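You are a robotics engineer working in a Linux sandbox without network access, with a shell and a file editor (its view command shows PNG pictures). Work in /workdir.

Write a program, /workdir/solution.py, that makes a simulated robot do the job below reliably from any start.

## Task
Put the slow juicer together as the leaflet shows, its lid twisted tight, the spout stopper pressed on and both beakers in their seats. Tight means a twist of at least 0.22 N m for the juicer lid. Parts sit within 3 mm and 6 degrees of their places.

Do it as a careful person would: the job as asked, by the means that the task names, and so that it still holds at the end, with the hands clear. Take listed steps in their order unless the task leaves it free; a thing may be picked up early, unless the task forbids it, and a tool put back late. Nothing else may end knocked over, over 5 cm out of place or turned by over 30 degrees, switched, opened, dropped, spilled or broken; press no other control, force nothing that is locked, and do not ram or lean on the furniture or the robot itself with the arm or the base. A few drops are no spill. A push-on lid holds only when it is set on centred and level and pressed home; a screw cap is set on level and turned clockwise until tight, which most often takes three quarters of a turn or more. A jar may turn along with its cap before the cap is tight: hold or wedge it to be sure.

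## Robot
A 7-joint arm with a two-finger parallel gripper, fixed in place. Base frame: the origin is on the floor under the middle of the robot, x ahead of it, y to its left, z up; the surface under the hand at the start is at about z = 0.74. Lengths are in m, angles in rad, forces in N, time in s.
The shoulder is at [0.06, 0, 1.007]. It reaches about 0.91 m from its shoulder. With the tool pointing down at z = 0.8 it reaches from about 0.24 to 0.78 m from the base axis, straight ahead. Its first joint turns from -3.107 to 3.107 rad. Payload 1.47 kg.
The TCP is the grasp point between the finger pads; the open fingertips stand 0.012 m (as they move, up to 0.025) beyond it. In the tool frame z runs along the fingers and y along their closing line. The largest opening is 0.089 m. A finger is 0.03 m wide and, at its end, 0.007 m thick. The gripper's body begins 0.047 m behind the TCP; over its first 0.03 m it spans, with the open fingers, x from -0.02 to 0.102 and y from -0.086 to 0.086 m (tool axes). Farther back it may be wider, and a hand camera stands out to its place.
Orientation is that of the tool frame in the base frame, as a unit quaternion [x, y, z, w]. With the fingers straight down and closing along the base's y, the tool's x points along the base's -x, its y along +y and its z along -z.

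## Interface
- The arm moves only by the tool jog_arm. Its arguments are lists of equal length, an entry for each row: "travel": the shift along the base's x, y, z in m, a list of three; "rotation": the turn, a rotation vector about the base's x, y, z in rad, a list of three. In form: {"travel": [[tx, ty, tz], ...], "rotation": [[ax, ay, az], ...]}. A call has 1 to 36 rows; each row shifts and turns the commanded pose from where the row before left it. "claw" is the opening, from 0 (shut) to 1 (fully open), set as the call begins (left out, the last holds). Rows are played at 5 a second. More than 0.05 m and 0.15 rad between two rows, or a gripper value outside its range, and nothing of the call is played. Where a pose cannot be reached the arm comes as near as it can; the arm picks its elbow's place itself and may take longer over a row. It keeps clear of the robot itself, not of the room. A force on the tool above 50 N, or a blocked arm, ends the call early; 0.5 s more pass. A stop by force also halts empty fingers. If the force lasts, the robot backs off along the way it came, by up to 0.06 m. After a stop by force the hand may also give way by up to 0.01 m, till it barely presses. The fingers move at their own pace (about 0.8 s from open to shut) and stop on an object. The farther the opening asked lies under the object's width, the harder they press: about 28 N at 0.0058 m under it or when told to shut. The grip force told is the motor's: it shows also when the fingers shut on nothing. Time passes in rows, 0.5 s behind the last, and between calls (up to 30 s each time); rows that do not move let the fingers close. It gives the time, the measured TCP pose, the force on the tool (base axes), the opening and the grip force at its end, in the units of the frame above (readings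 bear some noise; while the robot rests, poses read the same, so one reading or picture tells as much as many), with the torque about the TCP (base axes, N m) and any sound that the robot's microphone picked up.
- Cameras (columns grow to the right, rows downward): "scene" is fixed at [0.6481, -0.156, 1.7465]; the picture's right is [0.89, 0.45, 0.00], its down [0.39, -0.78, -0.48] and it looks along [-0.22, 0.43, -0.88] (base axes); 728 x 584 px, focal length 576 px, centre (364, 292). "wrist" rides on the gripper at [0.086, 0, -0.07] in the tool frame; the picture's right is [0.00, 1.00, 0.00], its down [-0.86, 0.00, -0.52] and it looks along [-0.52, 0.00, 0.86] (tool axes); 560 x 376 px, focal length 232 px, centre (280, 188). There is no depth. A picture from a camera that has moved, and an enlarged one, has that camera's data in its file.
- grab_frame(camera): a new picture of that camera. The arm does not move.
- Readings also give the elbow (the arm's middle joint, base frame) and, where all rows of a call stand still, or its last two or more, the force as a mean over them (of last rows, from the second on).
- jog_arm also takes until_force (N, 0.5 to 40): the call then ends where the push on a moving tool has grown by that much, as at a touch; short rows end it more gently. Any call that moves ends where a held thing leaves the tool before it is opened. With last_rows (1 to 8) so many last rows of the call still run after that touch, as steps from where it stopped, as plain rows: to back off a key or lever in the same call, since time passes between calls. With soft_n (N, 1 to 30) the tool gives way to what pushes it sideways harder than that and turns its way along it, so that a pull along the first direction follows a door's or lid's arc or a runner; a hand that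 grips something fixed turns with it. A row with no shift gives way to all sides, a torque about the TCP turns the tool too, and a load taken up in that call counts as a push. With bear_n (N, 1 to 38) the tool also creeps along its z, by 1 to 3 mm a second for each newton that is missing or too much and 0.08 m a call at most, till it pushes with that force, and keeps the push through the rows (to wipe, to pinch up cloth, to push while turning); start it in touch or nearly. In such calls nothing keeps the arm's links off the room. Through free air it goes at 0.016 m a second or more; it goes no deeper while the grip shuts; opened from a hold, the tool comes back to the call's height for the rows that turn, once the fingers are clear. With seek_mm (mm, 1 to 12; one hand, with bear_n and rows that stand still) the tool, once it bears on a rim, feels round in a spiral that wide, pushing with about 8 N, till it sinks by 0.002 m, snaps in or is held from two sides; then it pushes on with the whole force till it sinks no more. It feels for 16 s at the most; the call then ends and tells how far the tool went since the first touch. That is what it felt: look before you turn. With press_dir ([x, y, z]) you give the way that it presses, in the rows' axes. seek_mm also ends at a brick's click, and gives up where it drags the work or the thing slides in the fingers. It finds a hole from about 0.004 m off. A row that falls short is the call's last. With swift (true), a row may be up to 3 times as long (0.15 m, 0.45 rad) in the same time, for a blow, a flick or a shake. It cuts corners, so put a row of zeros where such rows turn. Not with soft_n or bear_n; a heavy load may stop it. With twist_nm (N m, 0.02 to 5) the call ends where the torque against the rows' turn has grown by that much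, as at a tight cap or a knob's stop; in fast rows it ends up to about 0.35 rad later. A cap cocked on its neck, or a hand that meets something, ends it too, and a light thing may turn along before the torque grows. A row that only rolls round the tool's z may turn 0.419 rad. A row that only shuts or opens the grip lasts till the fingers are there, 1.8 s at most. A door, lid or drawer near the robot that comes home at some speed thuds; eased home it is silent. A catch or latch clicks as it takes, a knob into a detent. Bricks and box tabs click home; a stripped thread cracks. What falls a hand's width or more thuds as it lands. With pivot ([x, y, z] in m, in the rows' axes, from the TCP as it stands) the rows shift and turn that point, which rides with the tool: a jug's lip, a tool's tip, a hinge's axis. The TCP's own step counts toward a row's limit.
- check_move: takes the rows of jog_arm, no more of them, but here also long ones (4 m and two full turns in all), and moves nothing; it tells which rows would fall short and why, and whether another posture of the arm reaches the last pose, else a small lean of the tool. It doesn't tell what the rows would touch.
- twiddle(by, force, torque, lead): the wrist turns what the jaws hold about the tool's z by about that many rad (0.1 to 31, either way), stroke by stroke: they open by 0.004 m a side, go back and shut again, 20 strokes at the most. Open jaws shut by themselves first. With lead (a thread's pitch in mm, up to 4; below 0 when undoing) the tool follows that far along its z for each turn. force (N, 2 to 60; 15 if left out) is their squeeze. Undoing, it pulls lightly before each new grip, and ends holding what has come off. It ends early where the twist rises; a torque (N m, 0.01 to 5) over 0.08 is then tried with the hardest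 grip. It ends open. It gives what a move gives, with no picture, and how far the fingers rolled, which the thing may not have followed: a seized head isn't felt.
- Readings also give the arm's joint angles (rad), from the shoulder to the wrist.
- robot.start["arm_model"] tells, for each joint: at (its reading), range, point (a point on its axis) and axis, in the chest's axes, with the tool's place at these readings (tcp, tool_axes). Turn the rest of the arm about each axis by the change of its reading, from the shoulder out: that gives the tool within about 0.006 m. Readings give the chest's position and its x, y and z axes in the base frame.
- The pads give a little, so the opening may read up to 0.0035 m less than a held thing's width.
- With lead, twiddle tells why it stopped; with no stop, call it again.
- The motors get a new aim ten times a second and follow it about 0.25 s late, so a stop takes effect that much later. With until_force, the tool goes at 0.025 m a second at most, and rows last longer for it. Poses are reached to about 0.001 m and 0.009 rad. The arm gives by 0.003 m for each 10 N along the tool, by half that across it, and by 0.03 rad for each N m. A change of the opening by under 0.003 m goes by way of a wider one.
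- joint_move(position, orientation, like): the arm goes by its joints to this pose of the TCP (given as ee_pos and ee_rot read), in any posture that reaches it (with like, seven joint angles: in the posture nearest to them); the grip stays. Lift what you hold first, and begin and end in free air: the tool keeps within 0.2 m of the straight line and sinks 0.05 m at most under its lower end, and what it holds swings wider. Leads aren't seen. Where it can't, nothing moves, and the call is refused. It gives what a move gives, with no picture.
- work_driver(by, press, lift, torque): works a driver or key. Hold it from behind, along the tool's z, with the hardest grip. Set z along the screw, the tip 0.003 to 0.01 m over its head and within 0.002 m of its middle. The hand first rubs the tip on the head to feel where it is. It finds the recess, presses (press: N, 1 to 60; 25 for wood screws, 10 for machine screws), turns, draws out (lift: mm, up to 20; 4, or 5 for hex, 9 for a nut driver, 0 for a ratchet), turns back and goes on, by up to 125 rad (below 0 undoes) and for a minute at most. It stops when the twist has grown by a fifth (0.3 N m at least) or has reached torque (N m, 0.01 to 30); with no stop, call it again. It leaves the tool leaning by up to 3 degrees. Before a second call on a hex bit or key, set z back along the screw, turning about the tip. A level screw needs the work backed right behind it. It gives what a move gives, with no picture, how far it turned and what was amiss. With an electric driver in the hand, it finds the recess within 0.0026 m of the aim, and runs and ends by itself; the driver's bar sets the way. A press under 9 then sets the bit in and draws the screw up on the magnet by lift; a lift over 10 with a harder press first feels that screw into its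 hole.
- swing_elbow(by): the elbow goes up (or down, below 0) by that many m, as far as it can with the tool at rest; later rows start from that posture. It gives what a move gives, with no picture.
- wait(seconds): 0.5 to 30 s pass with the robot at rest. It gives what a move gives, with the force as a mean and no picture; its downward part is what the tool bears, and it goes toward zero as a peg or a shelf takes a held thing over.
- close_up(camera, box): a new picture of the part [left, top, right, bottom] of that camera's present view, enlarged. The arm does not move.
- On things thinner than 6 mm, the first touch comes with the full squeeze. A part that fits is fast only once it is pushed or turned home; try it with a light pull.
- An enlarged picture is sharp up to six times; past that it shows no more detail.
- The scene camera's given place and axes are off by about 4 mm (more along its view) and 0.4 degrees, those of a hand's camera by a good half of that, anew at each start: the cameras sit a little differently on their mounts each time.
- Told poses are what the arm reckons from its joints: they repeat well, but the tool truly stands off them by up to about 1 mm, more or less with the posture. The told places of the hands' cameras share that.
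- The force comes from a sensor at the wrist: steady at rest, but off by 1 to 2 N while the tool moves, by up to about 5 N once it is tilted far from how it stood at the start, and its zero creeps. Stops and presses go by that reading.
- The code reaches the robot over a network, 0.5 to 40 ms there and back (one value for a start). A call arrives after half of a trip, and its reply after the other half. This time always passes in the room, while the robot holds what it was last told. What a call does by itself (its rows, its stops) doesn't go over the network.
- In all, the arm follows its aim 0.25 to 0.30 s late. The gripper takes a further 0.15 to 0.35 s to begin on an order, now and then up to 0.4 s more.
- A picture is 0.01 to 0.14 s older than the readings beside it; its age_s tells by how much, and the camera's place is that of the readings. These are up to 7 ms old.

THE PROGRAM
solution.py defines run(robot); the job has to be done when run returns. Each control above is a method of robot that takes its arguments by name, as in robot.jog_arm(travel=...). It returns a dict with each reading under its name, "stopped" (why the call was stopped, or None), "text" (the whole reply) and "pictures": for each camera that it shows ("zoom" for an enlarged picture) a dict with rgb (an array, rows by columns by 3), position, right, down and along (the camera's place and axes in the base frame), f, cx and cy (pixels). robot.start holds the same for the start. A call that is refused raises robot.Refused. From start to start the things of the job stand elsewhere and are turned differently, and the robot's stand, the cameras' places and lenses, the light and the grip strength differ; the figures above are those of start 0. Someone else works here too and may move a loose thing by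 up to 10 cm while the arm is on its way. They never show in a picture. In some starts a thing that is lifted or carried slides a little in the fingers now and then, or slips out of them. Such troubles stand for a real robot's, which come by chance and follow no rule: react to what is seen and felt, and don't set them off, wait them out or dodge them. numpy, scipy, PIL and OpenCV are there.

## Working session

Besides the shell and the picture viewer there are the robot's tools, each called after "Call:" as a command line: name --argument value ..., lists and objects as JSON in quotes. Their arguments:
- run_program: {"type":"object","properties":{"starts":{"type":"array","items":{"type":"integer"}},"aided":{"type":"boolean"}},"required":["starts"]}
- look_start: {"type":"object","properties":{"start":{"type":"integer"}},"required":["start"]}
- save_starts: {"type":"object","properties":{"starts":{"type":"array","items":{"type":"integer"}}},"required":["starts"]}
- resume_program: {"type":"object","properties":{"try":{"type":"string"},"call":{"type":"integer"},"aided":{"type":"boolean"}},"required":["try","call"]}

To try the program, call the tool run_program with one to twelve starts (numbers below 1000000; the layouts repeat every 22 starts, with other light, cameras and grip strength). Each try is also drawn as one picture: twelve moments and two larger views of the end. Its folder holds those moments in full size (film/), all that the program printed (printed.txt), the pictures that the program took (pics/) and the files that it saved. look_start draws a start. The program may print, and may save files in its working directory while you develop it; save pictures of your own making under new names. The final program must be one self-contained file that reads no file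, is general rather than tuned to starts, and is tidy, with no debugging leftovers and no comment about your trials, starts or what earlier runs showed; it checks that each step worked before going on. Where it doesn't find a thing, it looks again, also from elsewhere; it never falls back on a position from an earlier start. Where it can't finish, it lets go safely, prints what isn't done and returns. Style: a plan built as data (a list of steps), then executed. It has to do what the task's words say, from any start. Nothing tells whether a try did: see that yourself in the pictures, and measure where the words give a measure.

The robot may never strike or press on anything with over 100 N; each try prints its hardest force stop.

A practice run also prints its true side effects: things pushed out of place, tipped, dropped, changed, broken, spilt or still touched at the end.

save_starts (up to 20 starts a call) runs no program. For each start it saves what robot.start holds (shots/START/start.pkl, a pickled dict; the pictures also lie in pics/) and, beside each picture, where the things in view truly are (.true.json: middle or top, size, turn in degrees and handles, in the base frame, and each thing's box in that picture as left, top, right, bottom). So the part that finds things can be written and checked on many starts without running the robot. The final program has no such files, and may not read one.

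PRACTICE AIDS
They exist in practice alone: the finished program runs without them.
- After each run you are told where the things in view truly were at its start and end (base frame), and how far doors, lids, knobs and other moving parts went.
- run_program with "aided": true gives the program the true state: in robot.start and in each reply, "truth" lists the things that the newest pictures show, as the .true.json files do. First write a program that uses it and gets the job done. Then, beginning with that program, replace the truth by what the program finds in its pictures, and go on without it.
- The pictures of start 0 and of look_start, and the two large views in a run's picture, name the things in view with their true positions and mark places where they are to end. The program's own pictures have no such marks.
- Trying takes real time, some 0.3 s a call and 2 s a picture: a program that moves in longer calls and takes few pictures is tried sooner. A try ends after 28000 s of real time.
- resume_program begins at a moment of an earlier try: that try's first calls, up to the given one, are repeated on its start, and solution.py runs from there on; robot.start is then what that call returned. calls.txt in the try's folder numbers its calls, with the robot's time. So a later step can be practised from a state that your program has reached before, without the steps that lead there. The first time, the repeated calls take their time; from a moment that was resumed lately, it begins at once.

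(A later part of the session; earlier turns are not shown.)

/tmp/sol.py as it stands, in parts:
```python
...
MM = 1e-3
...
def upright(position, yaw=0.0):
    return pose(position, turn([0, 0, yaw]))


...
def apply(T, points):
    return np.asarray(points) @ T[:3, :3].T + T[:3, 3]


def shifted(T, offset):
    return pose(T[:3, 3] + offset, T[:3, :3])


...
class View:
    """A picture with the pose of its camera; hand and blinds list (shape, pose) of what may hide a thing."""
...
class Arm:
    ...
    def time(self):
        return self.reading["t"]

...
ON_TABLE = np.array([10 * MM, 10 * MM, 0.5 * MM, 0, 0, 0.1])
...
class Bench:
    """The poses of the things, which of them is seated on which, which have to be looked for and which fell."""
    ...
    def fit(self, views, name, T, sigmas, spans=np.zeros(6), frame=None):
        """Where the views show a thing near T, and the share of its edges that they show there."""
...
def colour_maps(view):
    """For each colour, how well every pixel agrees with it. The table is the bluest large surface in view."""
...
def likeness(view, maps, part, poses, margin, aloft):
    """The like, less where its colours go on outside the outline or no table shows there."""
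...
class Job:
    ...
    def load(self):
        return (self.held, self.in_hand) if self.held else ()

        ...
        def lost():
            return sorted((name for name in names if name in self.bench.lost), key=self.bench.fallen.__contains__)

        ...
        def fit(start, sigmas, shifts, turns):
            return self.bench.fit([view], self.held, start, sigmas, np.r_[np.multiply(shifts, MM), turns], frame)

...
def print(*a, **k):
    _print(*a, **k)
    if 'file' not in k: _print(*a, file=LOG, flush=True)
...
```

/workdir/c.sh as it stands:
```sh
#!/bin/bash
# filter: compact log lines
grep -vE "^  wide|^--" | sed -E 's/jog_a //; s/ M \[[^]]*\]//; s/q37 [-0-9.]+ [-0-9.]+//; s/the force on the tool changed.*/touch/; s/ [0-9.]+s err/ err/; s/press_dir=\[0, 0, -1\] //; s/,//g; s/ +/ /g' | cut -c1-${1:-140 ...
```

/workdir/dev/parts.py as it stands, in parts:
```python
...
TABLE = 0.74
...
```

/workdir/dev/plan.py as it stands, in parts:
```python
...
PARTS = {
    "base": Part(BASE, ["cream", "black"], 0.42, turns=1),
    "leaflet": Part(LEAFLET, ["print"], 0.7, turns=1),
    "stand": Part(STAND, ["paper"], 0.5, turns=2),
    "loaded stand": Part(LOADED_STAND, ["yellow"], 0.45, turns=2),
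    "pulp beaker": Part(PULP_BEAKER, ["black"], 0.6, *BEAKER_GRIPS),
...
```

```bash
cd /workdir; cat > tmp/tr2.py <<'E'
import pickle,sys,glob,re
d=sys.argv[1]; n=sys.argv[2]
class U(pickle.Unpickler):
    def find_class(s,m,n):
        try: return super().find_class(m,n)
        except Exception: return object
for k in range(int(sys.argv[3]),int(sys.argv[4])):
    try: t=U(open(f'{d}/fit{k:03d}.pkl','rb')).load()['truth']
    except Exception as e: continue
    print(k, tuple(round(x*1e3) for x in t[n]['centre'])+(t[n]['tilt'],t[n].get('yaw')) if n in t else None, end='; ')
E
python tmp/tr2.py runs/025_start61 lid 40 78; echo; sed -n 90,112p runs/025_start61/log.txt | ./c.sh 150; cat runs/025_start61/printed.txt | head -5
```

```text
40 (77, 601, 790, 0, -45.0); 41 (77, 601, 790, 0, -45.0); 42 (77, 601, 790, 0, -45.0); 43 (77, 601, 790, 0, -45.0); 44 (77, 601, 790, 0, -45.0); 45 (77, 601, 790, 0, -45.0); 46 (77, 601, 790, 0, -45.0); 47 (77, 601, 790, 0, -45.0); 48 (77, 601, 790, 0, -45.0); 49 (77, 601, 790, 0, -45.0); 50 (77, 601, 790, 0, -45.0); 51 (77, 601, 790, 0, -45.0); 52 (77, 601, 790, 0, -45.0); 53 (106, 654, 790, 0, -47.0); 54 (106, 654, 790, 0, -47.0); 55 (142, 636, 790, 0, -65.0); 56 (142, 636, 790, 0, -65.0); 57 (142, 636, 790, 0, -65.0); 58 (142, 636, 790, 0, -65.0); 59 (142, 636, 790, 0, -65.0); 60 (142, 636, 790, 0, -65.0); 61 (142, 636, 790, 0, -65.0); 62 (142, 636, 790, 0, -65.0); 63 (142, 636, 790, 0, -65.0); 65 (142, 636, 790, 0, -65.0); 66 (142, 636, 790, 0, -65.0); 67 (142, 636, 790, 0, -65.0); 68 (142, 636, 790, 0, -65.0); 69 (142, 636, 790, 0, -65.0); 70 (142, 636, 790, 0, -65.0); 71 (142, 636, 790, 0, -65.0); 72 (142, 636, 790, 0, -65.0); 73 (142, 636, 790, 0, -65.0); 74 (142, 636, 790, 0, -65.0); 75 (142, 636, 790, 0, -65.0); 76 (253, 286, 793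, 94, -45.0); 77 (253, 286, 793, 94, -45.0); 
 #77 t=125.4 n=7 until_force=4 [260.4 589.4 817.2] F [-0.1 -0.1 0.4] gap 70.3 27.2 STOP row 6: touch
 lowered 0.63
 #78 t=126.8 n=1 claw=0.96 [260.4 589.4 817.2] F [-0.1 -0.2 -0.3] gap 85.3 0.1 
 #79 t=128.5 n=6 [260.9 589.3 867.4] F [-0.1 -0.1 0.0] gap 85.3 0.1 
 fit52 pulp beaker 0.74 d [0.0 -0.2 -0.5] [0.1 -0.1 0.0] at [261.0 589.0 12.4] err [0.1 0.1 -0.6] tilt 0/0.1
 seated [ 0.05 -0.2 -0.47] lean 0.1 share 0.74
== 5 set in juice beaker call 81 129.5 310
 #82 t=133.9 n=12 claw=0.96 [-42.6 740.5 892.3] F [-0.1 -0.1 -0.1] gap 85.3 0.2 
 #83 swing t=134.8 n=0 by=0.30 [-42.7 740.4 892.5] F [-0.1 -0.1 -0.1] gap 85.3 0.0 XTRA out of reach approached as far as the arm can: row 1
 fit53 juice beaker 0.70 d [-2.6 0.0 0.1] [0.0 0.0 0.0] at [-43.7 742.9 0.1] err [-0.7 -0.0 0.1] tilt 0/0.0
 #86 t=138.2 n=2 until_force=8 [-42.6 736.9 857.2] F [-0.3 -0.3 -0.1] gap 85.3 0.0 
 fit54 juice beaker 0.69 d [0.3 -0.1 0.1] [0.0 0.0 0.0] at [-43.6 743.2 0.1] err [-0.7 0.3 0.1] tilt 0/0.0
 #89 t=140.3 n=1 [-42.4 738.0 848.2] F [0.1 0.4 -0.6] gap 85.3 0.1 
 #90 t=143.1 n=11 until_force=5 [-41.8 738.2 807.4] F [-0.1 -0.1 0.0] gap 85.3 0.0 
 #91 t=145.0 n=1 claw=0.00 [-41.8 738.3 808.1] F [0.0 0.0 0.0] gap 71.2 28.0 
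 #92 t=146.1 n=3 [-42.1 737.6 843.0] F [-0.3 -0.2 -1.1] gap 71.2 27.6 
 #93 t=154.9 n=35 [375.8 404.8 907.6] F [0.0 0.0 -0.6] gap 70.8 26.9 
 fit55 juice beaker 0.25 d [0.0 0.1 -0.6] [0.0 -0.0 0.0] at [376.0 409.9 100.7] err [0.9 1.1 -1.3] tilt 2/0.3
 fit56 juice beaker 0.55 d [0.1 -0.1 -2.8] [1.3 -1.2 -0.1] at [374.5 408.5 102.9] err [0.2 0.6 0.8] tilt 2/1.7
 fit57 base 0.74 d [0.2 1.0 0.2] [0.0 -0.0 0.1] at [319.4 499.9 0.0] err [0.4 0.9 0.5] tilt 0/0.0 yaw -57.0/-57.2
 #96 t=170.0 n=11 until_force=8 [376.8 405.2 826.0] F [-0.2 0.0 -0.6] gap 70.8 26.9 
 fit58 juice beaker 0.53 d [0.0 -0.1 0.0] [0.0 0.0 -0.0] at [376.6 410.7 20.9] err [0.5 -0.2 -0.1] tilt 0/0.2
 fit59 juice beaker 0.57 d [0.1 -0.1 -0.1] [0.4 0.2 -0.0] at [376.2 411.0 21.0] err [0.3 -0.1 -0.0] tilt 0/0.3
set in sieve: dropped on purpose
set in gate: something is in the way
GAVE UP gate
set in lid: the lid slipped out of the fingers
CAP
```

View /workdir/runs/025_start61/film.png

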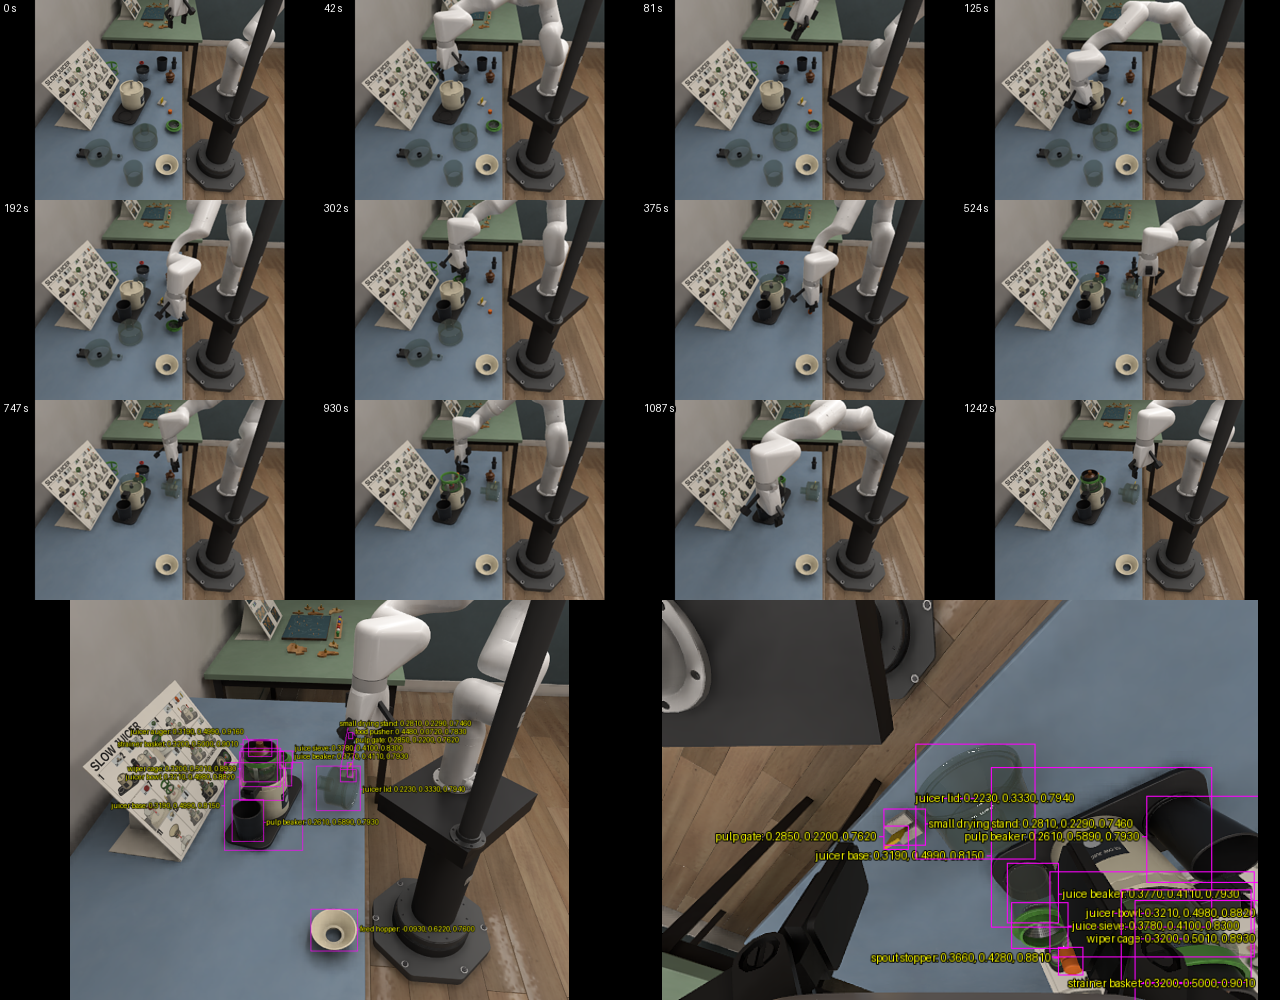

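```bash
cd /workdir; cat dev/vision.py; cat tmp/h.py
```

```text
# ---------------------------------------------------------------- pictures

CAMERA_MOUNT = pose([0.0856, 0.0, -0.0693], turn([0, -0.5436, 0]) @ turn([0, 0, np.pi / 2]))


class View:
    """A picture with the pose of its camera; hand and blinds list (shape, pose) of what may hide a thing."""

    def __init__(self, picture, correction=np.eye(4)):
        axes = Rotation.from_matrix(np.c_[picture["right"], picture["down"], picture["along"]]).as_matrix()
        self.told = pose(picture["position"], axes)
        self.camera = self.told @ correction
        self.tool = self.told @ inverse(CAMERA_MOUNT)
        self.f = picture["f"]
        self.centre = np.array([picture["cx"], picture["cy"]]) - 0.5
        self.rgb = np.asarray(picture["rgb"], np.float32)
        self.size = np.array(self.rgb.shape[1::-1])
        self.hand, self.blinds = [], []
        r, g, b = np.moveaxis(np.sqrt(self.rgb + 4), -1, 0)
        self.tones = cv2.GaussianBlur(np.dstack([(r + g + b) / 3, 2 * (r - g), 2 * (b - g)]), (0, 0), 0.8)
        self._slopes = {}

    @property
    def eye(self):
        return self.camera[:3, 3]

    def project(self, points, camera=None):
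        camera = self.camera if camera is None else camera
        p = (points - camera[:3, 3]) @ camera[:3, :3]
        return self.centre + self.f * p[..., :2] / np.maximum(p[..., 2:], 1e-3)

    def contains(self, pixels, border=0):
        return np.all((pixels >= border) & (pixels <= self.size - 1 - border), -1)

    def scale(self, point):
        """Pixels per metre at this point."""
        return self.f / np.maximum((point - self.eye) @ self.camera[:3, 2], 0.02)

    def slopes(self, blur):
        """How the tones change along the columns and along the rows."""
        blur = round(blur * 2) / 2
        if blur not in self._slopes:
            smooth = cv2.GaussianBlur(self.tones, (0, 0), blur)
            self._slopes[blur] = [cv2.Sobel(smooth, -1, *d, scale=np.hypot(blur, 1.5) * 2.5 / 8)
                                  for d in ((1, 0), (0, 1))]
        return self._slopes[blur]

    def trace(self, shape, T, step=None):
        """The edge points of a shape that this view should show (in the shape's frame), with their normals."""
        eye = apply(inverse(T), self.eye)
        step = step or max(5 / self.scale(apply(T, shape.middle)), shape.radius / 60)
        points, tangents = shape.edges(eye, step)
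        keep = self.contains(self.project(apply(T, points)), 4)
        keep[keep] = ~shape.hides(points[keep], eye, -0.3 * MM)
        for other, place in self.hand + self.blinds:
            into = inverse(place)
            keep[keep] = ~other.hides(apply(into @ T, points[keep]), apply(into, self.eye), 0.8 * MM)
        points, tangents = points[keep], tangents[keep]
        ahead = unit(self.project(apply(T, points + 0.2 * MM * tangents)) - self.project(apply(T, points)))
        return points, np.c_[-ahead[:, 1], ahead[:, 0]]

    def match(self, pixels, normals, reach):
        """The edge next to each pixel along its normal: where it is and how sure that is."""
        if not len(pixels):
            return pixels, np.zeros(0)
        across = np.arange(-int(reach) - 3, int(reach) + 3.1, 0.5)
        tangents = np.c_[normals[:, 1], -normals[:, 0]]
        middle = pixels[:, None] + across[:, None] * normals[:, None]
        profile = np.mean([sample(self.tones, middle + k * tangents[:, None]) for k in (-4, -2, 0, 2, 4)], 0)
        rise = np.linalg.norm(profile[:, 4:] - profile[:, :-4], axis=2)
        across = across[3:-3]
        left, mid, right = rise[:, :-2], rise[:, 1:-1], rise[:, 2:]
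        sure = mid ** 2 / (mid ** 2 + FAINT ** 2)
        merit = np.where((mid >= left) & (mid > right), sure * mid ** 0.3 * np.exp(-(across / reach) ** 2), 0)
        rows, best = np.arange(len(pixels)), merit.argmax(1)
        left, mid, right = left[rows, best], mid[rows, best], right[rows, best]
        offset = across[best] + np.clip(0.25 * (right - left) / np.maximum(2 * mid - left - right, 1e-6), -0.5, 0.5)
        return pixels + offset[:, None] * normals, np.where(merit[rows, best] > 0, sure[rows, best], 0)


FAINT = 0.2


def sample(image, pixels):
    pixels = np.asarray(pixels, np.float32)
    return cv2.remap(image, pixels[..., 0], pixels[..., 1], cv2.INTER_LINEAR, borderMode=cv2.BORDER_REPLICATE)


def edge_scores(view, shape, T, candidates, blur):
    """How well the shape's edges lie on the picture's at each candidate pose near T."""
    points, normals = view.trace(shape, T)
    if len(points) < 10:
        return np.zeros(len(candidates))
    some = slice(None, None, len(points) // 350 + 1)
    points, normals = points[some], normals[some].astype(np.float32)
    du, dv = view.slopes(max(0.5, blur * view.scale(apply(T, shape.middle))))
    scores = []
    for chunk in np.array_split(candidates, len(candidates) // 1000 + 1):
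        pixels = view.project(points @ chunk[:, :3, :3].transpose(0, 2, 1) + chunk[:, None, :3, 3])
        a, b = sample(du, pixels), sample(dv, pixels)
        across = np.linalg.norm(a * normals[:, :1] + b * normals[:, 1:], axis=2)
        along = np.linalg.norm(a * normals[:, 1:] - b * normals[:, :1], axis=2)
        scores.append(np.mean((across - along) / (across + along + 3 * FAINT) * view.contains(pixels), 1))
    return np.concatenate(scores)


def peaks(places, scores, distance, count):
    """The indices of the best scores whose places lie at least this far from each other."""
    found, scores = [], np.array(scores, float)
    while len(found) < count and np.isfinite(scores.max(initial=-np.inf)):
        found.append(scores.argmax())
        scores[np.linalg.norm(places - places[found[-1]], axis=1) < distance] = -np.inf
    return found


def search(views, shape, T, frame, spans):
    """The best few poses on a grid round T, and the grid's step; spans are shifts and turns in the axes of frame."""
    lever = max(np.linalg.norm(apply(T, shape.middle) - frame[:3, 3]), 0.7 * shape.radius)
    steps = np.r_[[1.0 * MM] * 3, [1.0 * MM / lever] * 3]
    while np.prod(2 * np.round(spans / steps) + 1) > 9000:
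        steps *= 1.1
    grid = np.array(list(product(*(range(-n, n + 1) for n in np.round(spans / steps).astype(int)))))
    moves = np.tile(np.eye(4), (len(grid), 1, 1))
    moves[:, :3, :3], moves[:, :3, 3] = turn((grid * steps)[:, 3:]), (grid * steps)[:, :3]
    candidates = frame @ moves @ inverse(frame) @ T
    scores = sum(edge_scores(view, shape, T, candidates, 0.4 * steps[0]) for view in views)
    return candidates[peaks(grid, scores, 1.9, 3)], steps[0]


def edge_terms(views, shape, poses, reach):
    """Matches the shape's edges in each view at its pose.

    Gives their misfit (m) as a function of the shape's pose and the cameras', their weights and the reach that was used.
    """
    terms, weights, reaches = [], [], []
    for view, T in zip(views, poses):
        points, normals = view.trace(shape, T)
        scale = view.scale(apply(T, shape.middle))
        found, sure = view.match(view.project(apply(T, points)), normals, max(reach * scale, 1.5))
        terms.append((view, points, found, normals / scale))
        weights.append(sure)
        reaches.append(max(reach, 1.5 / scale))

    def misfit(place, correction=None):
        cameras = [view.camera if correction is None else view.told @ correction for view in views]
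        return np.concatenate([np.sum((view.project(apply(place, points), camera) - found) * across, 1)
                               for (view, points, found, across), camera in zip(terms, cameras)])

    return misfit, np.concatenate(weights), max(reaches)


def solve(misfits, weights, reach, sigmas, start):
    """Robust least squares: the numbers that fit best, each held near zero by its sigma."""
    x = start.copy()
    free = np.flatnonzero(sigmas)
    for _ in range(3):
        r = misfits(x)
        J = np.stack([(misfits(x + 1e-5 * np.eye(len(x))[i]) - r) / 1e-5 for i in free], 1)
        w = weights / (1 + (r / (0.3 * reach)) ** 2) ** 2 / (1.0 * MM) ** 2
        prior = 1 / sigmas[free] ** 2
        x[free] -= np.linalg.solve(J.T @ (J * w[:, None]) + np.diag(prior), J.T @ (w * r) + prior * x[free])
    return x


def refine(views, shape, T, frame, sigmas, reaches=(2 * MM, 1.2 * MM, 0.7 * MM)):
    """The pose near T whose edges fit the views best, and the share of its edges that were found.

    The shape may look a little larger or smaller than it is, so its size says little about its distance.
    """
    x, sigmas = np.zeros(7), np.r_[sigmas, 0.2 * MM / shape.radius]

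    def placed(numbers):
        return nudged(T, numbers[:6], frame) @ pose(-numbers[6] * shape.middle, (1 + numbers[6]) * np.eye(3))

    for reach in reaches:
        misfit, weights, reach = edge_terms(views, shape, [placed(np.r_[x[:6], 0])] * len(views), reach)
        if len(weights) < 12:
            return T, 0.0
        x = solve(lambda numbers: misfit(placed(numbers)), weights, reach, sigmas, x)
    return nudged(T, x[:6], frame), float(np.mean(weights * (np.abs(misfit(placed(x))) < 0.5 * reach)))


def calibrate(views, shape, poses, T):
    """Fits the camera's true place on its mount to views of one thing on the table, each showing it at its pose.

    Gives the median misfit, the correction of the camera's told pose, and the thing's true pose, which lies near T.
    """
    views = [copy(view) for view in views]
    sigmas = np.r_[[4 * MM] * 3, [0.004] * 3, 20 * MM, 20 * MM, 0.5 * MM, 0, 0, 0.1]
    misfit, weights, _ = edge_terms(views, shape, poses, 1.0 * MM)

    def unpack(numbers):
        return nudged(T, numbers[6:], T), pose(numbers[:3], turn(numbers[3:6]))

    x = np.zeros(12)
    for reach in (30 * MM, 1.5 * MM, 1.0 * MM, 0.7 * MM):
        x = solve(lambda numbers: misfit(*unpack(numbers)), weights, reach, sigmas, x)
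        fitted, correction = unpack(x)
        for view in views:
            view.camera = view.told @ correction
        misfit, weights, _ = edge_terms(views, shape, [fitted] * len(views), min(reach, 1.5 * MM))
    return float(np.median(np.abs(misfit(fitted)))), correction, fitted
exec(open('/workdir/tmp/pl.py').read().split("if __name__")[0])
def fixb(b):
    b.tried={n:[] for n in PARTS}; return b
def loadany(run,start,n):
    d=loadfit(run,n,start,'any'); b=Bench(); b.__dict__.update(d['bench']); d['b']=fixb(b); return d
```

```bash
cd /workdir; cat dev/hunt.py; ls shots/0 shots/0/pics; head -c 900 shots/0/pics/*scene.true.json
```

```text
# ---------------------------------------------------------------- looking for things by their colour

# Brightness, red over green and blue over green (logarithms) beside the table's own, and how much each varies.
COLOURS = {
    "table": ((0, 0, 0), (0.17, 0.028, 0.022)),
    "floor": ((-0.05, 0.33, -0.35), (0.25, 0.06, 0.07)),
    "teal": ((-0.33, 0, -0.09), (0.2, 0.045, 0.04)),
    "black": ((-1.1, 0.06, -0.03), (0.35, 0.09, 0.08)),
    "green": ((-0.4, -0.26, -0.6), (0.4, 0.12, 0.22)),
    "yellow": ((-0.1, 0.27, -0.95), (0.4, 0.1, 0.35)),
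    "red": ((-0.35, 0.9, -0.08), (0.4, 0.25, 0.1)),
    "orange": ((-0.15, 0.7, -0.65), (0.3, 0.15, 0.2)),
    "brown": ((-0.6, 0.46, -0.35), (0.3, 0.1, 0.1)),
    "cream": ((0.25, 0.18, -0.25), (0.35, 0.05, 0.07)),
    "paper": ((0.2, 0.16, -0.16), (0.35, 0.04, 0.04)),
}
MERIT = itemgetter(0)
COMPASS = np.array(arc(1, 0, 337.5, 15))


@lru_cache(3)
def colour_maps(view):
    """For each colour, how well every pixel agrees with it. The table is the bluest large surface in view."""
    logs = np.log(cv2.GaussianBlur(view.rgb, (0, 0), 0.7) + 6)
    marks = np.dstack([logs.mean(2), logs[..., 0] - logs[..., 1], logs[..., 2] - logs[..., 1]])
    blueness = cv2.blur(marks[..., 2] - marks[..., 1], (5, 5))
    blue = np.float32(blueness > np.percentile(blueness, 92) - 0.08)[..., None]
    marks -= np.median(marks[blue[..., 0] > 0], 0)
    marks -= cv2.blur(marks * blue, (121, 121)) / (cv2.blur(blue, (121, 121))[..., None] + 0.02)
    agree = {name: (1 + np.sum(((marks - np.float32(mean)) / np.float32(spread)) ** 2, 2) / 6) ** -4
             for name, (mean, spread) in COLOURS.items()}
    maps = {name: np.float32(a / (a + agree["floor"] + agree["table"] * (name != "table") + 0.03)) for name, a in agree.items()}
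    paper = cv2.blur(maps["paper"], (15, 15))
    ink = (cv2.blur(marks[..., 0], (7, 7)) - marks[..., 0] > 0.05) & (maps["table"] < 0.2)
    maps["print"] = np.minimum(cv2.blur(np.float32(ink), (15, 15)) / 0.08, 1) * (paper > 0.5)
    return maps


def table_edge(view):
    """The corners of the table top, as far as the view shows it."""
    blue = cv2.morphologyEx(np.uint8(colour_maps(view)["table"] > 0.6), cv2.MORPH_OPEN, np.ones((9, 9)))
    outline = max(cv2.findContours(blue, cv2.RETR_EXTERNAL, cv2.CHAIN_APPROX_SIMPLE)[0], key=cv2.contourArea)
    pixels = cv2.convexHull(outline)[:, 0]
    rays = np.c_[(pixels - view.centre) / view.f, np.ones(len(pixels))] @ view.camera[:3, :3].T
    return np.float32(view.eye + rays * (TABLE - view.eye[2]) / rays[:, 2:])[:, :2].copy()


def unexplained(view, bench, name):
    """The colour maps without the hand and the known things that share a colour with this one."""
    maps, known = dict(colour_maps(view)), np.zeros(view.rgb.shape[:2], np.uint8)
    alike = [(PARTS[other].shape, T) for other, T in bench.poses.items()
             if other != name and other not in bench.lost and set(PARTS[other].colours) & set(PARTS[name].colours)]
    for shape, T in alike + view.hand:
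        for solid in shape.solids:
            points = apply(T, solid.surface(5 * MM))
            points = points[(points - view.eye) @ view.camera[:3, 2] > 0.03]
            if len(points) > 2:
                cv2.fillConvexPoly(known, cv2.convexHull(np.int32(view.project(points))), 1)
    for colour in PARTS[name].colours:
        maps[colour] = np.where(cv2.dilate(known, np.ones((3, 3))), np.minimum(maps[colour], 0.2), maps[colour])
    return maps


def projected(view, poses, points):
    return view.project(points @ poses[:, :3, :3].transpose(0, 2, 1) + poses[:, None, :3, 3])


def filling(view, maps, part, poses):
    """How well the colours within the part's outline agree with the view, at each of these poses."""
    patches = (projected(view, poses, solid.surface(part.shape.radius / 4)) for solid in part.shape.solids)
    shares = [np.mean(sample(maps[colour], patch) * view.contains(patch), 1)
              for colour, patch in zip(part.colours, patches)]
    return np.prod(shares, 0) ** (1 / len(shares))


def likeness(view, maps, part, poses, margin, aloft):
    """The like, less where its colours go on outside the outline or no table shows there."""
    outline = projected(view, poses, part.shape.surface(part.shape.radius / 4))
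    round_it = np.take_along_axis(outline, (outline @ COMPASS.T).argmax(1)[..., None], 1)
    round_it = round_it + COMPASS * (2 + margin * view.scale(poses[:, :3, 3]))[:, None, None]
    alike = np.max([sample(maps[colour], round_it) for colour in part.colours], 0).mean(1)
    on_table = np.minimum(0.2 + aloft + 2 * sample(maps["table"], round_it).mean(1), 1)
    return filling(view, maps, part, poses) * (1 - alike) * on_table


def scores_of(view, maps, part, poses, margin, aloft):
    return np.concatenate([likeness(view, maps, part, chunk, margin, aloft)
                           for chunk in np.array_split(poses, len(poses) // 2000 + 1)])


def candidates(view, bench, name):
    """The poses for which the view's colours speak most: on the table, and on other things if the part has fallen."""
    part, fallen = PARTS[name], name in bench.fallen
    maps = unexplained(view, bench, name) if fallen else colour_maps(view)
    step = max(3 * MM, part.shape.radius / (6 if fallen else 9))
    x, y = np.meshgrid(np.arange(-0.3, 1.0, step), np.arange(-0.3, 1.0, step))
    feet = np.c_[x.ravel(), y.ravel(), np.full(x.size, TABLE + (not fallen) * part.rest * MM)]
    if fallen:
        feet[:, 2] = bench.relief(5 * MM, "leaflet", *bench.riders(name))(feet)
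    middles = feet + part.shape.middle[2] * UP
    pixels = view.project(middles).reshape(*x.shape, 2)
    size = int(part.shape.radius * view.f / (view.eye[2] - TABLE)) + 3
    keep = (view.contains(pixels) & (sample(cv2.blur(maps[part.colours[0]], (size, size)), pixels) > 0.1)).ravel()
    if not fallen:
        keep &= sample(cv2.blur(maps["table"], (4 * size, 4 * size)), pixels).ravel() > (0.1 if size > 30 else 0.25)
    keep[keep] = [bench.margin(foot) > -0.03 for foot in feet[keep]]
    for shape, T in view.hand + bench.things("stand", *bench.riders(name)):
        local = apply(inverse(T), middles[keep])
        keep[keep] = (shape.distance(local) > 0) & ~shape.hides(local, apply(inverse(T), view.eye), 0)
    attitudes = []
    for tilt in part.tilts if fallen else [0]:
        turns = 1 if tilt % 180 else part.turns
        yaws = np.arange(0, 2 * np.pi / turns, max(1.5 * step, 8 * MM) / part.shape.radius) if turns < 24 else [0]
        attitudes += [upright((0, 0, 0), yaw) @ part.shape.lying(tilt) for yaw in yaws]
    poses = np.tile(attitudes, (keep.sum(), 1, 1))
    poses[:, :3, 3] += np.repeat(feet[keep], len(attitudes), 0)
    if name == "leaflet":
        poses = poses[np.sum(poses[:, :2, 1] * unit(poses[:, :2, 3]), 1) > 0.7]
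    if not len(poses):
        return []
    scores = scores_of(view, maps, part, poses, step, aloft=0.45 * fallen)
    marks = poses[:, :2, 3] + poses[:, :2, :3] @ (part.shape.half if name == "leaflet" else part.shape.middle)
    remote = np.linalg.norm(marks - bench.middle(name)[:2], axis=1) if fallen and name in bench.poses else 0
    best = peaks(marks, scores - 0.5 * remote, min(part.shape.radius, 0.07), 12 if name == "leaflet" else 3)
    return [poses[i] for i in best if scores[i] > (0.3 if fallen else 0.42)]


def outlines(views, bench, name, middle, spread):
    """Poses near a point, any way up, whose outlines agree best with the colours in the views, if they agree at all."""
    part, dice = PARTS[name], np.random.default_rng(0)
    shape, maps = part.shape, [unexplained(view, bench, name) for view in views]
    skin = shape.surface(shape.radius / 5) - shape.middle
    R = Rotation.random(12000, random_state=0).as_matrix()
    centres = middle + spread * dice.uniform(-1, 1, (len(R), 3))
    for noise, kept in ((0.25, 150), (0.12, 80), (0.06, 40), (0, 5)):
        centres[:, 2] = np.maximum(centres[:, 2], TABLE - (R[:, 2] @ skin.T).min(1))
        poses = np.tile(np.eye(4), (len(R), 1, 1))
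        poses[:, :3, :3], poses[:, :3, 3] = R, centres - R @ shape.middle
        scores = np.mean([scores_of(view, m, part, poses, 3 * MM, aloft=1) for view, m in zip(views, maps)], 0)
        marks = np.c_[centres / shape.radius, R[:, :, 2], R[:, :, 0] * (part.turns < 24)]
        best = peaks(marks, scores, 0.35, kept)
        again = np.repeat(best, 4000 // kept)
        R = turn(noise * dice.normal(size=(len(again), 3))) @ R[again]
        centres = centres[again] + 0.6 * noise * shape.radius * dice.normal(size=(len(again), 3))
    return [poses[i] for i in best if scores[i] > 0.25]


def over_end(shape):
    return nudged(np.eye(4), np.r_[0, 0, 0, np.pi, 0, 0], pose(shape.middle))


def laid_down(shape, T, tilt):
    """T with its axis brought to this tilt and its lowest point on the table."""
    hinge = unit(np.cross(UP, T[:3, 2] + 1e-6))
    T = nudged(T, np.r_[0, 0, 0, hinge * (tilt - lean_of(T))], pose(apply(T, shape.middle)))
    return shifted(T, (TABLE - shape.heights(T)[0]) * UP)


def any_pose(views, bench, name, middle, spread):
    """The pose near a point, any way up, that the views speak for most, after how well they bear it out."""
    part, shape = PARTS[name], PARTS[name].shape
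    ends = np.eye(4), over_end(shape)

    def resting(T):
        return min(np.radians(part.tilts), key=lambda tilt: abs(tilt - lean_of(T)))

    def improved(T, spans, own=True):
        frame = T @ pose(shape.middle) if own else pose(apply(T, shape.middle))
        T, _ = bench.fit(views, name, T, ANY_WAY_UP, spans, frame)
        share = np.mean([refine([view], shape, T, T, ON_CARRIER / 2)[1] for view in views])
        colour = np.mean([filling(view, maps, part, T[None]) for view, maps in zip(views, colours)])
        merit = 0 if bench.is_taken(name, T) else min(share / (0.8 * part.seen), colour / 0.25)
        length = sum(len(view.trace(shape, T)[0]) for view in views)
        return (share - 0.35 * part.seen) * length * min(merit, 1), merit, T

    fits, freely = [], np.array([5 * MM, 5 * MM, 5 * MM, 0.12, 0.12, 0])
    colours = [colour_maps(view) for view in views]
    hints = [T for T in bench.hollows(name) if np.linalg.norm((T[:3, 3] - middle)[:2]) < spread + 0.01]
    for T in (guess @ way for guess in outlines(views, bench, name, middle, spread) for way in ends):
        fits.append(improved(T, freely))
        if shape.heights(T)[0] < TABLE + 0.01:
            T = laid_down(shape, T, resting(T))
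            fits.append(improved(T, np.array([7 * MM, 7 * MM, 3 * MM, 0, 0, 0.2]), own=False))
    fits += [improved(shifted(hint, rise * UP), 2.5 * freely) for hint in hints for rise in (0, 0.02, 0.04)]
    if not fits:
        return 0, None
    if part.turns == 1:
        T = max(fits, key=MERIT)[2]
        fits += [improved(T @ way @ upright((0, 0, 0), yaw), np.array([3 * MM, 3 * MM, 3 * MM, 0, 0, 0.2]))
                 for way in ends for yaw in np.arange(16) * np.pi / 8]
    fits.append(improved(max(fits, key=MERIT)[2] @ ends[1], np.array([3 * MM, 3 * MM, 12 * MM, 0.06, 0.06, 0])))
    _, merit, T = max(*fits, improved(max(fits, key=MERIT)[2], freely), key=MERIT)
    if part.reversible and T[2, 2] < 0:
        T = T @ ends[1]
    if not standing(T) and (part.turns == 24 or abs(T[2, 1]) < 0.15):
        T = T @ upright((0, 0, 0), np.arctan2(-T[2, 1], -T[2, 0]))
    if shape.heights(T)[0] < TABLE + 3.5 * MM:
        T = laid_down(shape, T, resting(T) if abs(resting(T) - lean_of(T)) < 0.06 else lean_of(T))
    return merit, T
shots/0:
pics
start.pkl

shots/0/pics:
000_scene.json
000_scene.png
000_scene.true.json
000_wrist.json
000_wrist.png
000_wrist.true.json
{"time_s": 0.0, "things": [{"name": "juicer base", "centre": [0.408, 0.485, 0.815], "size": [0.304, 0.128, 0.151], "yaw": 143.0, "tilt": 0, "foot_top_z": [0.74, 0.891], "box": [347, 174, 457, 299]}, {"name": "juice beaker", "centre": [0.076, 0.801, 0.78], "size": [0.072, 0.072, 0.08], "yaw": -113.0, "tilt": 0, "foot_top_z": [0.74, 0.82], "box": [315, 53, 346, 97]}, {"name": "pulp beaker", "centre": [0.691, 0.026, 0.78], "size": [0.072, 0.072, 0.08], "yaw": -23.0, "tilt": 0, "foot_top_z": [0.74, 0.82], "box": [415, 474, 463, 527]}, {"name": "juice sieve", "centre": [0.2, 0.359, 0.755], "size": [0.076, 0.076, 0.031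], "yaw": 164.0, "tilt": 0, "foot_top_z": [0.74, 0.771], "box": [262, 221, 300, 253]}, {"name": "juicer bowl", "centre": [0.272, 0.785, 0.767], "size": [0.192, 0.106, 0.055], "yaw": 44.0, "tilt": 0, "foot_top_z": [0.74, 0.795], "box": [360, 86, 441, 137]}, {"name": "pulp gate", "
```

```bash
cd /workdir; cat > tmp/sc.py <<'E'
exec(open('/workdir/tmp/h.py').read())
import pickle, json, time
TR = {'juicer base':'base','juice beaker':'juice beaker','pulp beaker':'pulp beaker','juice sieve':'sieve','juicer bowl':'bowl','pulp gate':'gate','sealing ring':'ring','wiper cage':'cage','strainer basket':'basket','juicer auger':'auger','feed hopper':'hopper','food pusher':'pusher','spout stopper':'stopper','juicer lid':'lid','slow juicer leaflet':'leaflet'}
res={}
rng=np.random.default_rng(0)
for s in range(20):
    st=pickle.load(open(f'/workdir/shots/{s}/start.pkl','rb'))
    v=View(st['pictures']['scene']); tr=json.load(open(f'/workdir/shots/{s}/pics/000_scene.true.json'))['things']
    b=Bench()
    for e in tr:
        n=TR.get(e['name'])
        if n:
            sh=PARTS[n].shape; T=upright((0,0,0),np.radians(e['yaw']+90*(n=='gate'))); m=apply(T,sh.middle)
            b.poses[n]=shifted(T,np.r_[np.array(e['centre'][:2])-m[:2],TABLE+PARTS[n].rest*MM]); b.lost.discard(n)
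    maps=colour_maps(v)
    for n in b.poses:
        if n in('base','leaflet'): continue
        T=b.poses[n]; out=[]
        for k in range(3):
            a=rng.uniform(0,7); T2=shifted(T,(k>0)*rng.uniform(0.035,0.09)*np.array([np.cos(a),np.sin(a),0]))
            if k and any(np.linalg.norm((T2-b.poses[o])[:2,3])<0.8*(PARTS[o].shape.half[1]+PARTS[n].shape.half[1]) for o in b.poses if o!=n): continue
            t=time.time()
            g=np.array([shifted(T2,[x,y,0]) for x in np.arange(-.016,.0161,.004) for y in np.arange(-.016,.0161,.004)])
            sc=likeness(v,maps,PARTS[n],g,3*MM,0.45); i=sc.argmax()
            T3,share=b.fit([v],n,g[i],ON_TABLE,np.array([6*MM,6*MM,0,0,0,0]))
            res.setdefault(n,[]).append((k>0,sc[i],share,np.linalg.norm((g[i]-T2)[:2,3])*1e3,time.time()-t,s))
for n,r in res.items():
    r=np.array(r); a=r[r[:,0]==0]; c=r[r[:,0]==1]
    print(f'{n:13s} col true',np.sort(a[:,1])[[0,1,2,4,len(a)//2]].round(2),'moved',np.sort(c[:,1])[[len(c)//2,-3,-2,-1]].round(2),'| edge true',np.sort(a[:,2])[[0,2,len(a)//2]].round(2),'moved',np.sort(c[:,2])[[len(c)//2,-2,-1]].round(2),'off',np.median(a[:,3]).round(),len(a))
E
time python tmp/sc.py
```

```text
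juice beaker  col true [0.16 0.55 0.63 0.66 0.75] moved [0.31 0.46 0.47 0.65] | edge true [0.28 0.39 0.47] moved [0.15 0.27 0.41] off 8.0 20
pulp beaker   col true [0.63 0.64 0.65 0.66 0.72] moved [0.32 0.47 0.51 0.53] | edge true [0.41 0.46 0.6 ] moved [0.22 0.35 0.36] off 6.0 20
sieve         col true [0.79 0.8  0.8  0.81 0.84] moved [0.21 0.32 0.33 0.39] | edge true [0.45 0.48 0.56] moved [0.2  0.31 0.35] off 10.0 20
bowl          col true [0.19 0.33 0.51 0.67 0.72] moved [0.32 0.54 0.55 0.57] | edge true [0.21 0.4  0.48] moved [0.17 0.25 0.26] off 9.0 20
gate          col true [0.53 0.56 0.6  0.62 0.65] moved [0.17 0.41 0.43 0.46] | edge true [0.5  0.52 0.58] moved [0.33 0.58 0.62] off 8.0 20
ring          col true [0.53 0.7  0.71 0.74 0.81] moved [0.1  0.26 0.29 0.3 ] | edge true [0.37 0.44 0.5 ] moved [0.2  0.43 0.53] off 9.0 20
cage          col true [0.43 0.79 0.8  0.83 0.84] moved [0.24 0.32 0.33 0.38] | edge true [0.37 0.49 0.65] moved [0.2  0.28 0.31] off 9.0 20
basket        col true [0.49 0.52 0.55 0.58 0.65] moved [0.32 0.47 0.48 0.53] | edge true [0.45 0.5  0.62] moved [0.24 0.36 0.42] off 7.0 20
auger         col true [0.55 0.57 0.61 0.65 0.7 ] moved [0.21 0.38 0.42 0.47] | edge true [0.42 0.47 0.58] moved [0.29 0.54 0.64] off 9.0 20
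hopper        col true [0.49 0.62 0.8  0.81 0.85] moved [0.26 0.56 0.62 0.72] | edge true [0.55 0.64 0.75] moved [0.24 0.36 0.58] off 11.0 20
pusher        col true [0.56 0.58 0.7  0.7  0.77] moved [0.21 0.5  0.57 0.65] | edge true [0.49 0.55 0.6 ] moved [0.23 0.46 0.74] off 8.0 20
stopper       col true [0.07 0.59 0.59 0.62 0.67] moved [0.03 0.16 0.42 0.56] | edge true [0.43 0.48 0.56] moved [0.33 0.54 0.62] off 9.0 20
lid           col true [0.44 0.7  0.71 0.75 0.79] moved [0.4  0.55 0.56 0.68] | edge true [0.35 0.38 0.47] moved [0.17 0.4  0.46] off 10.0 20
real	0m54.937s
user	0m54.664s
sys	0m0.239s
```

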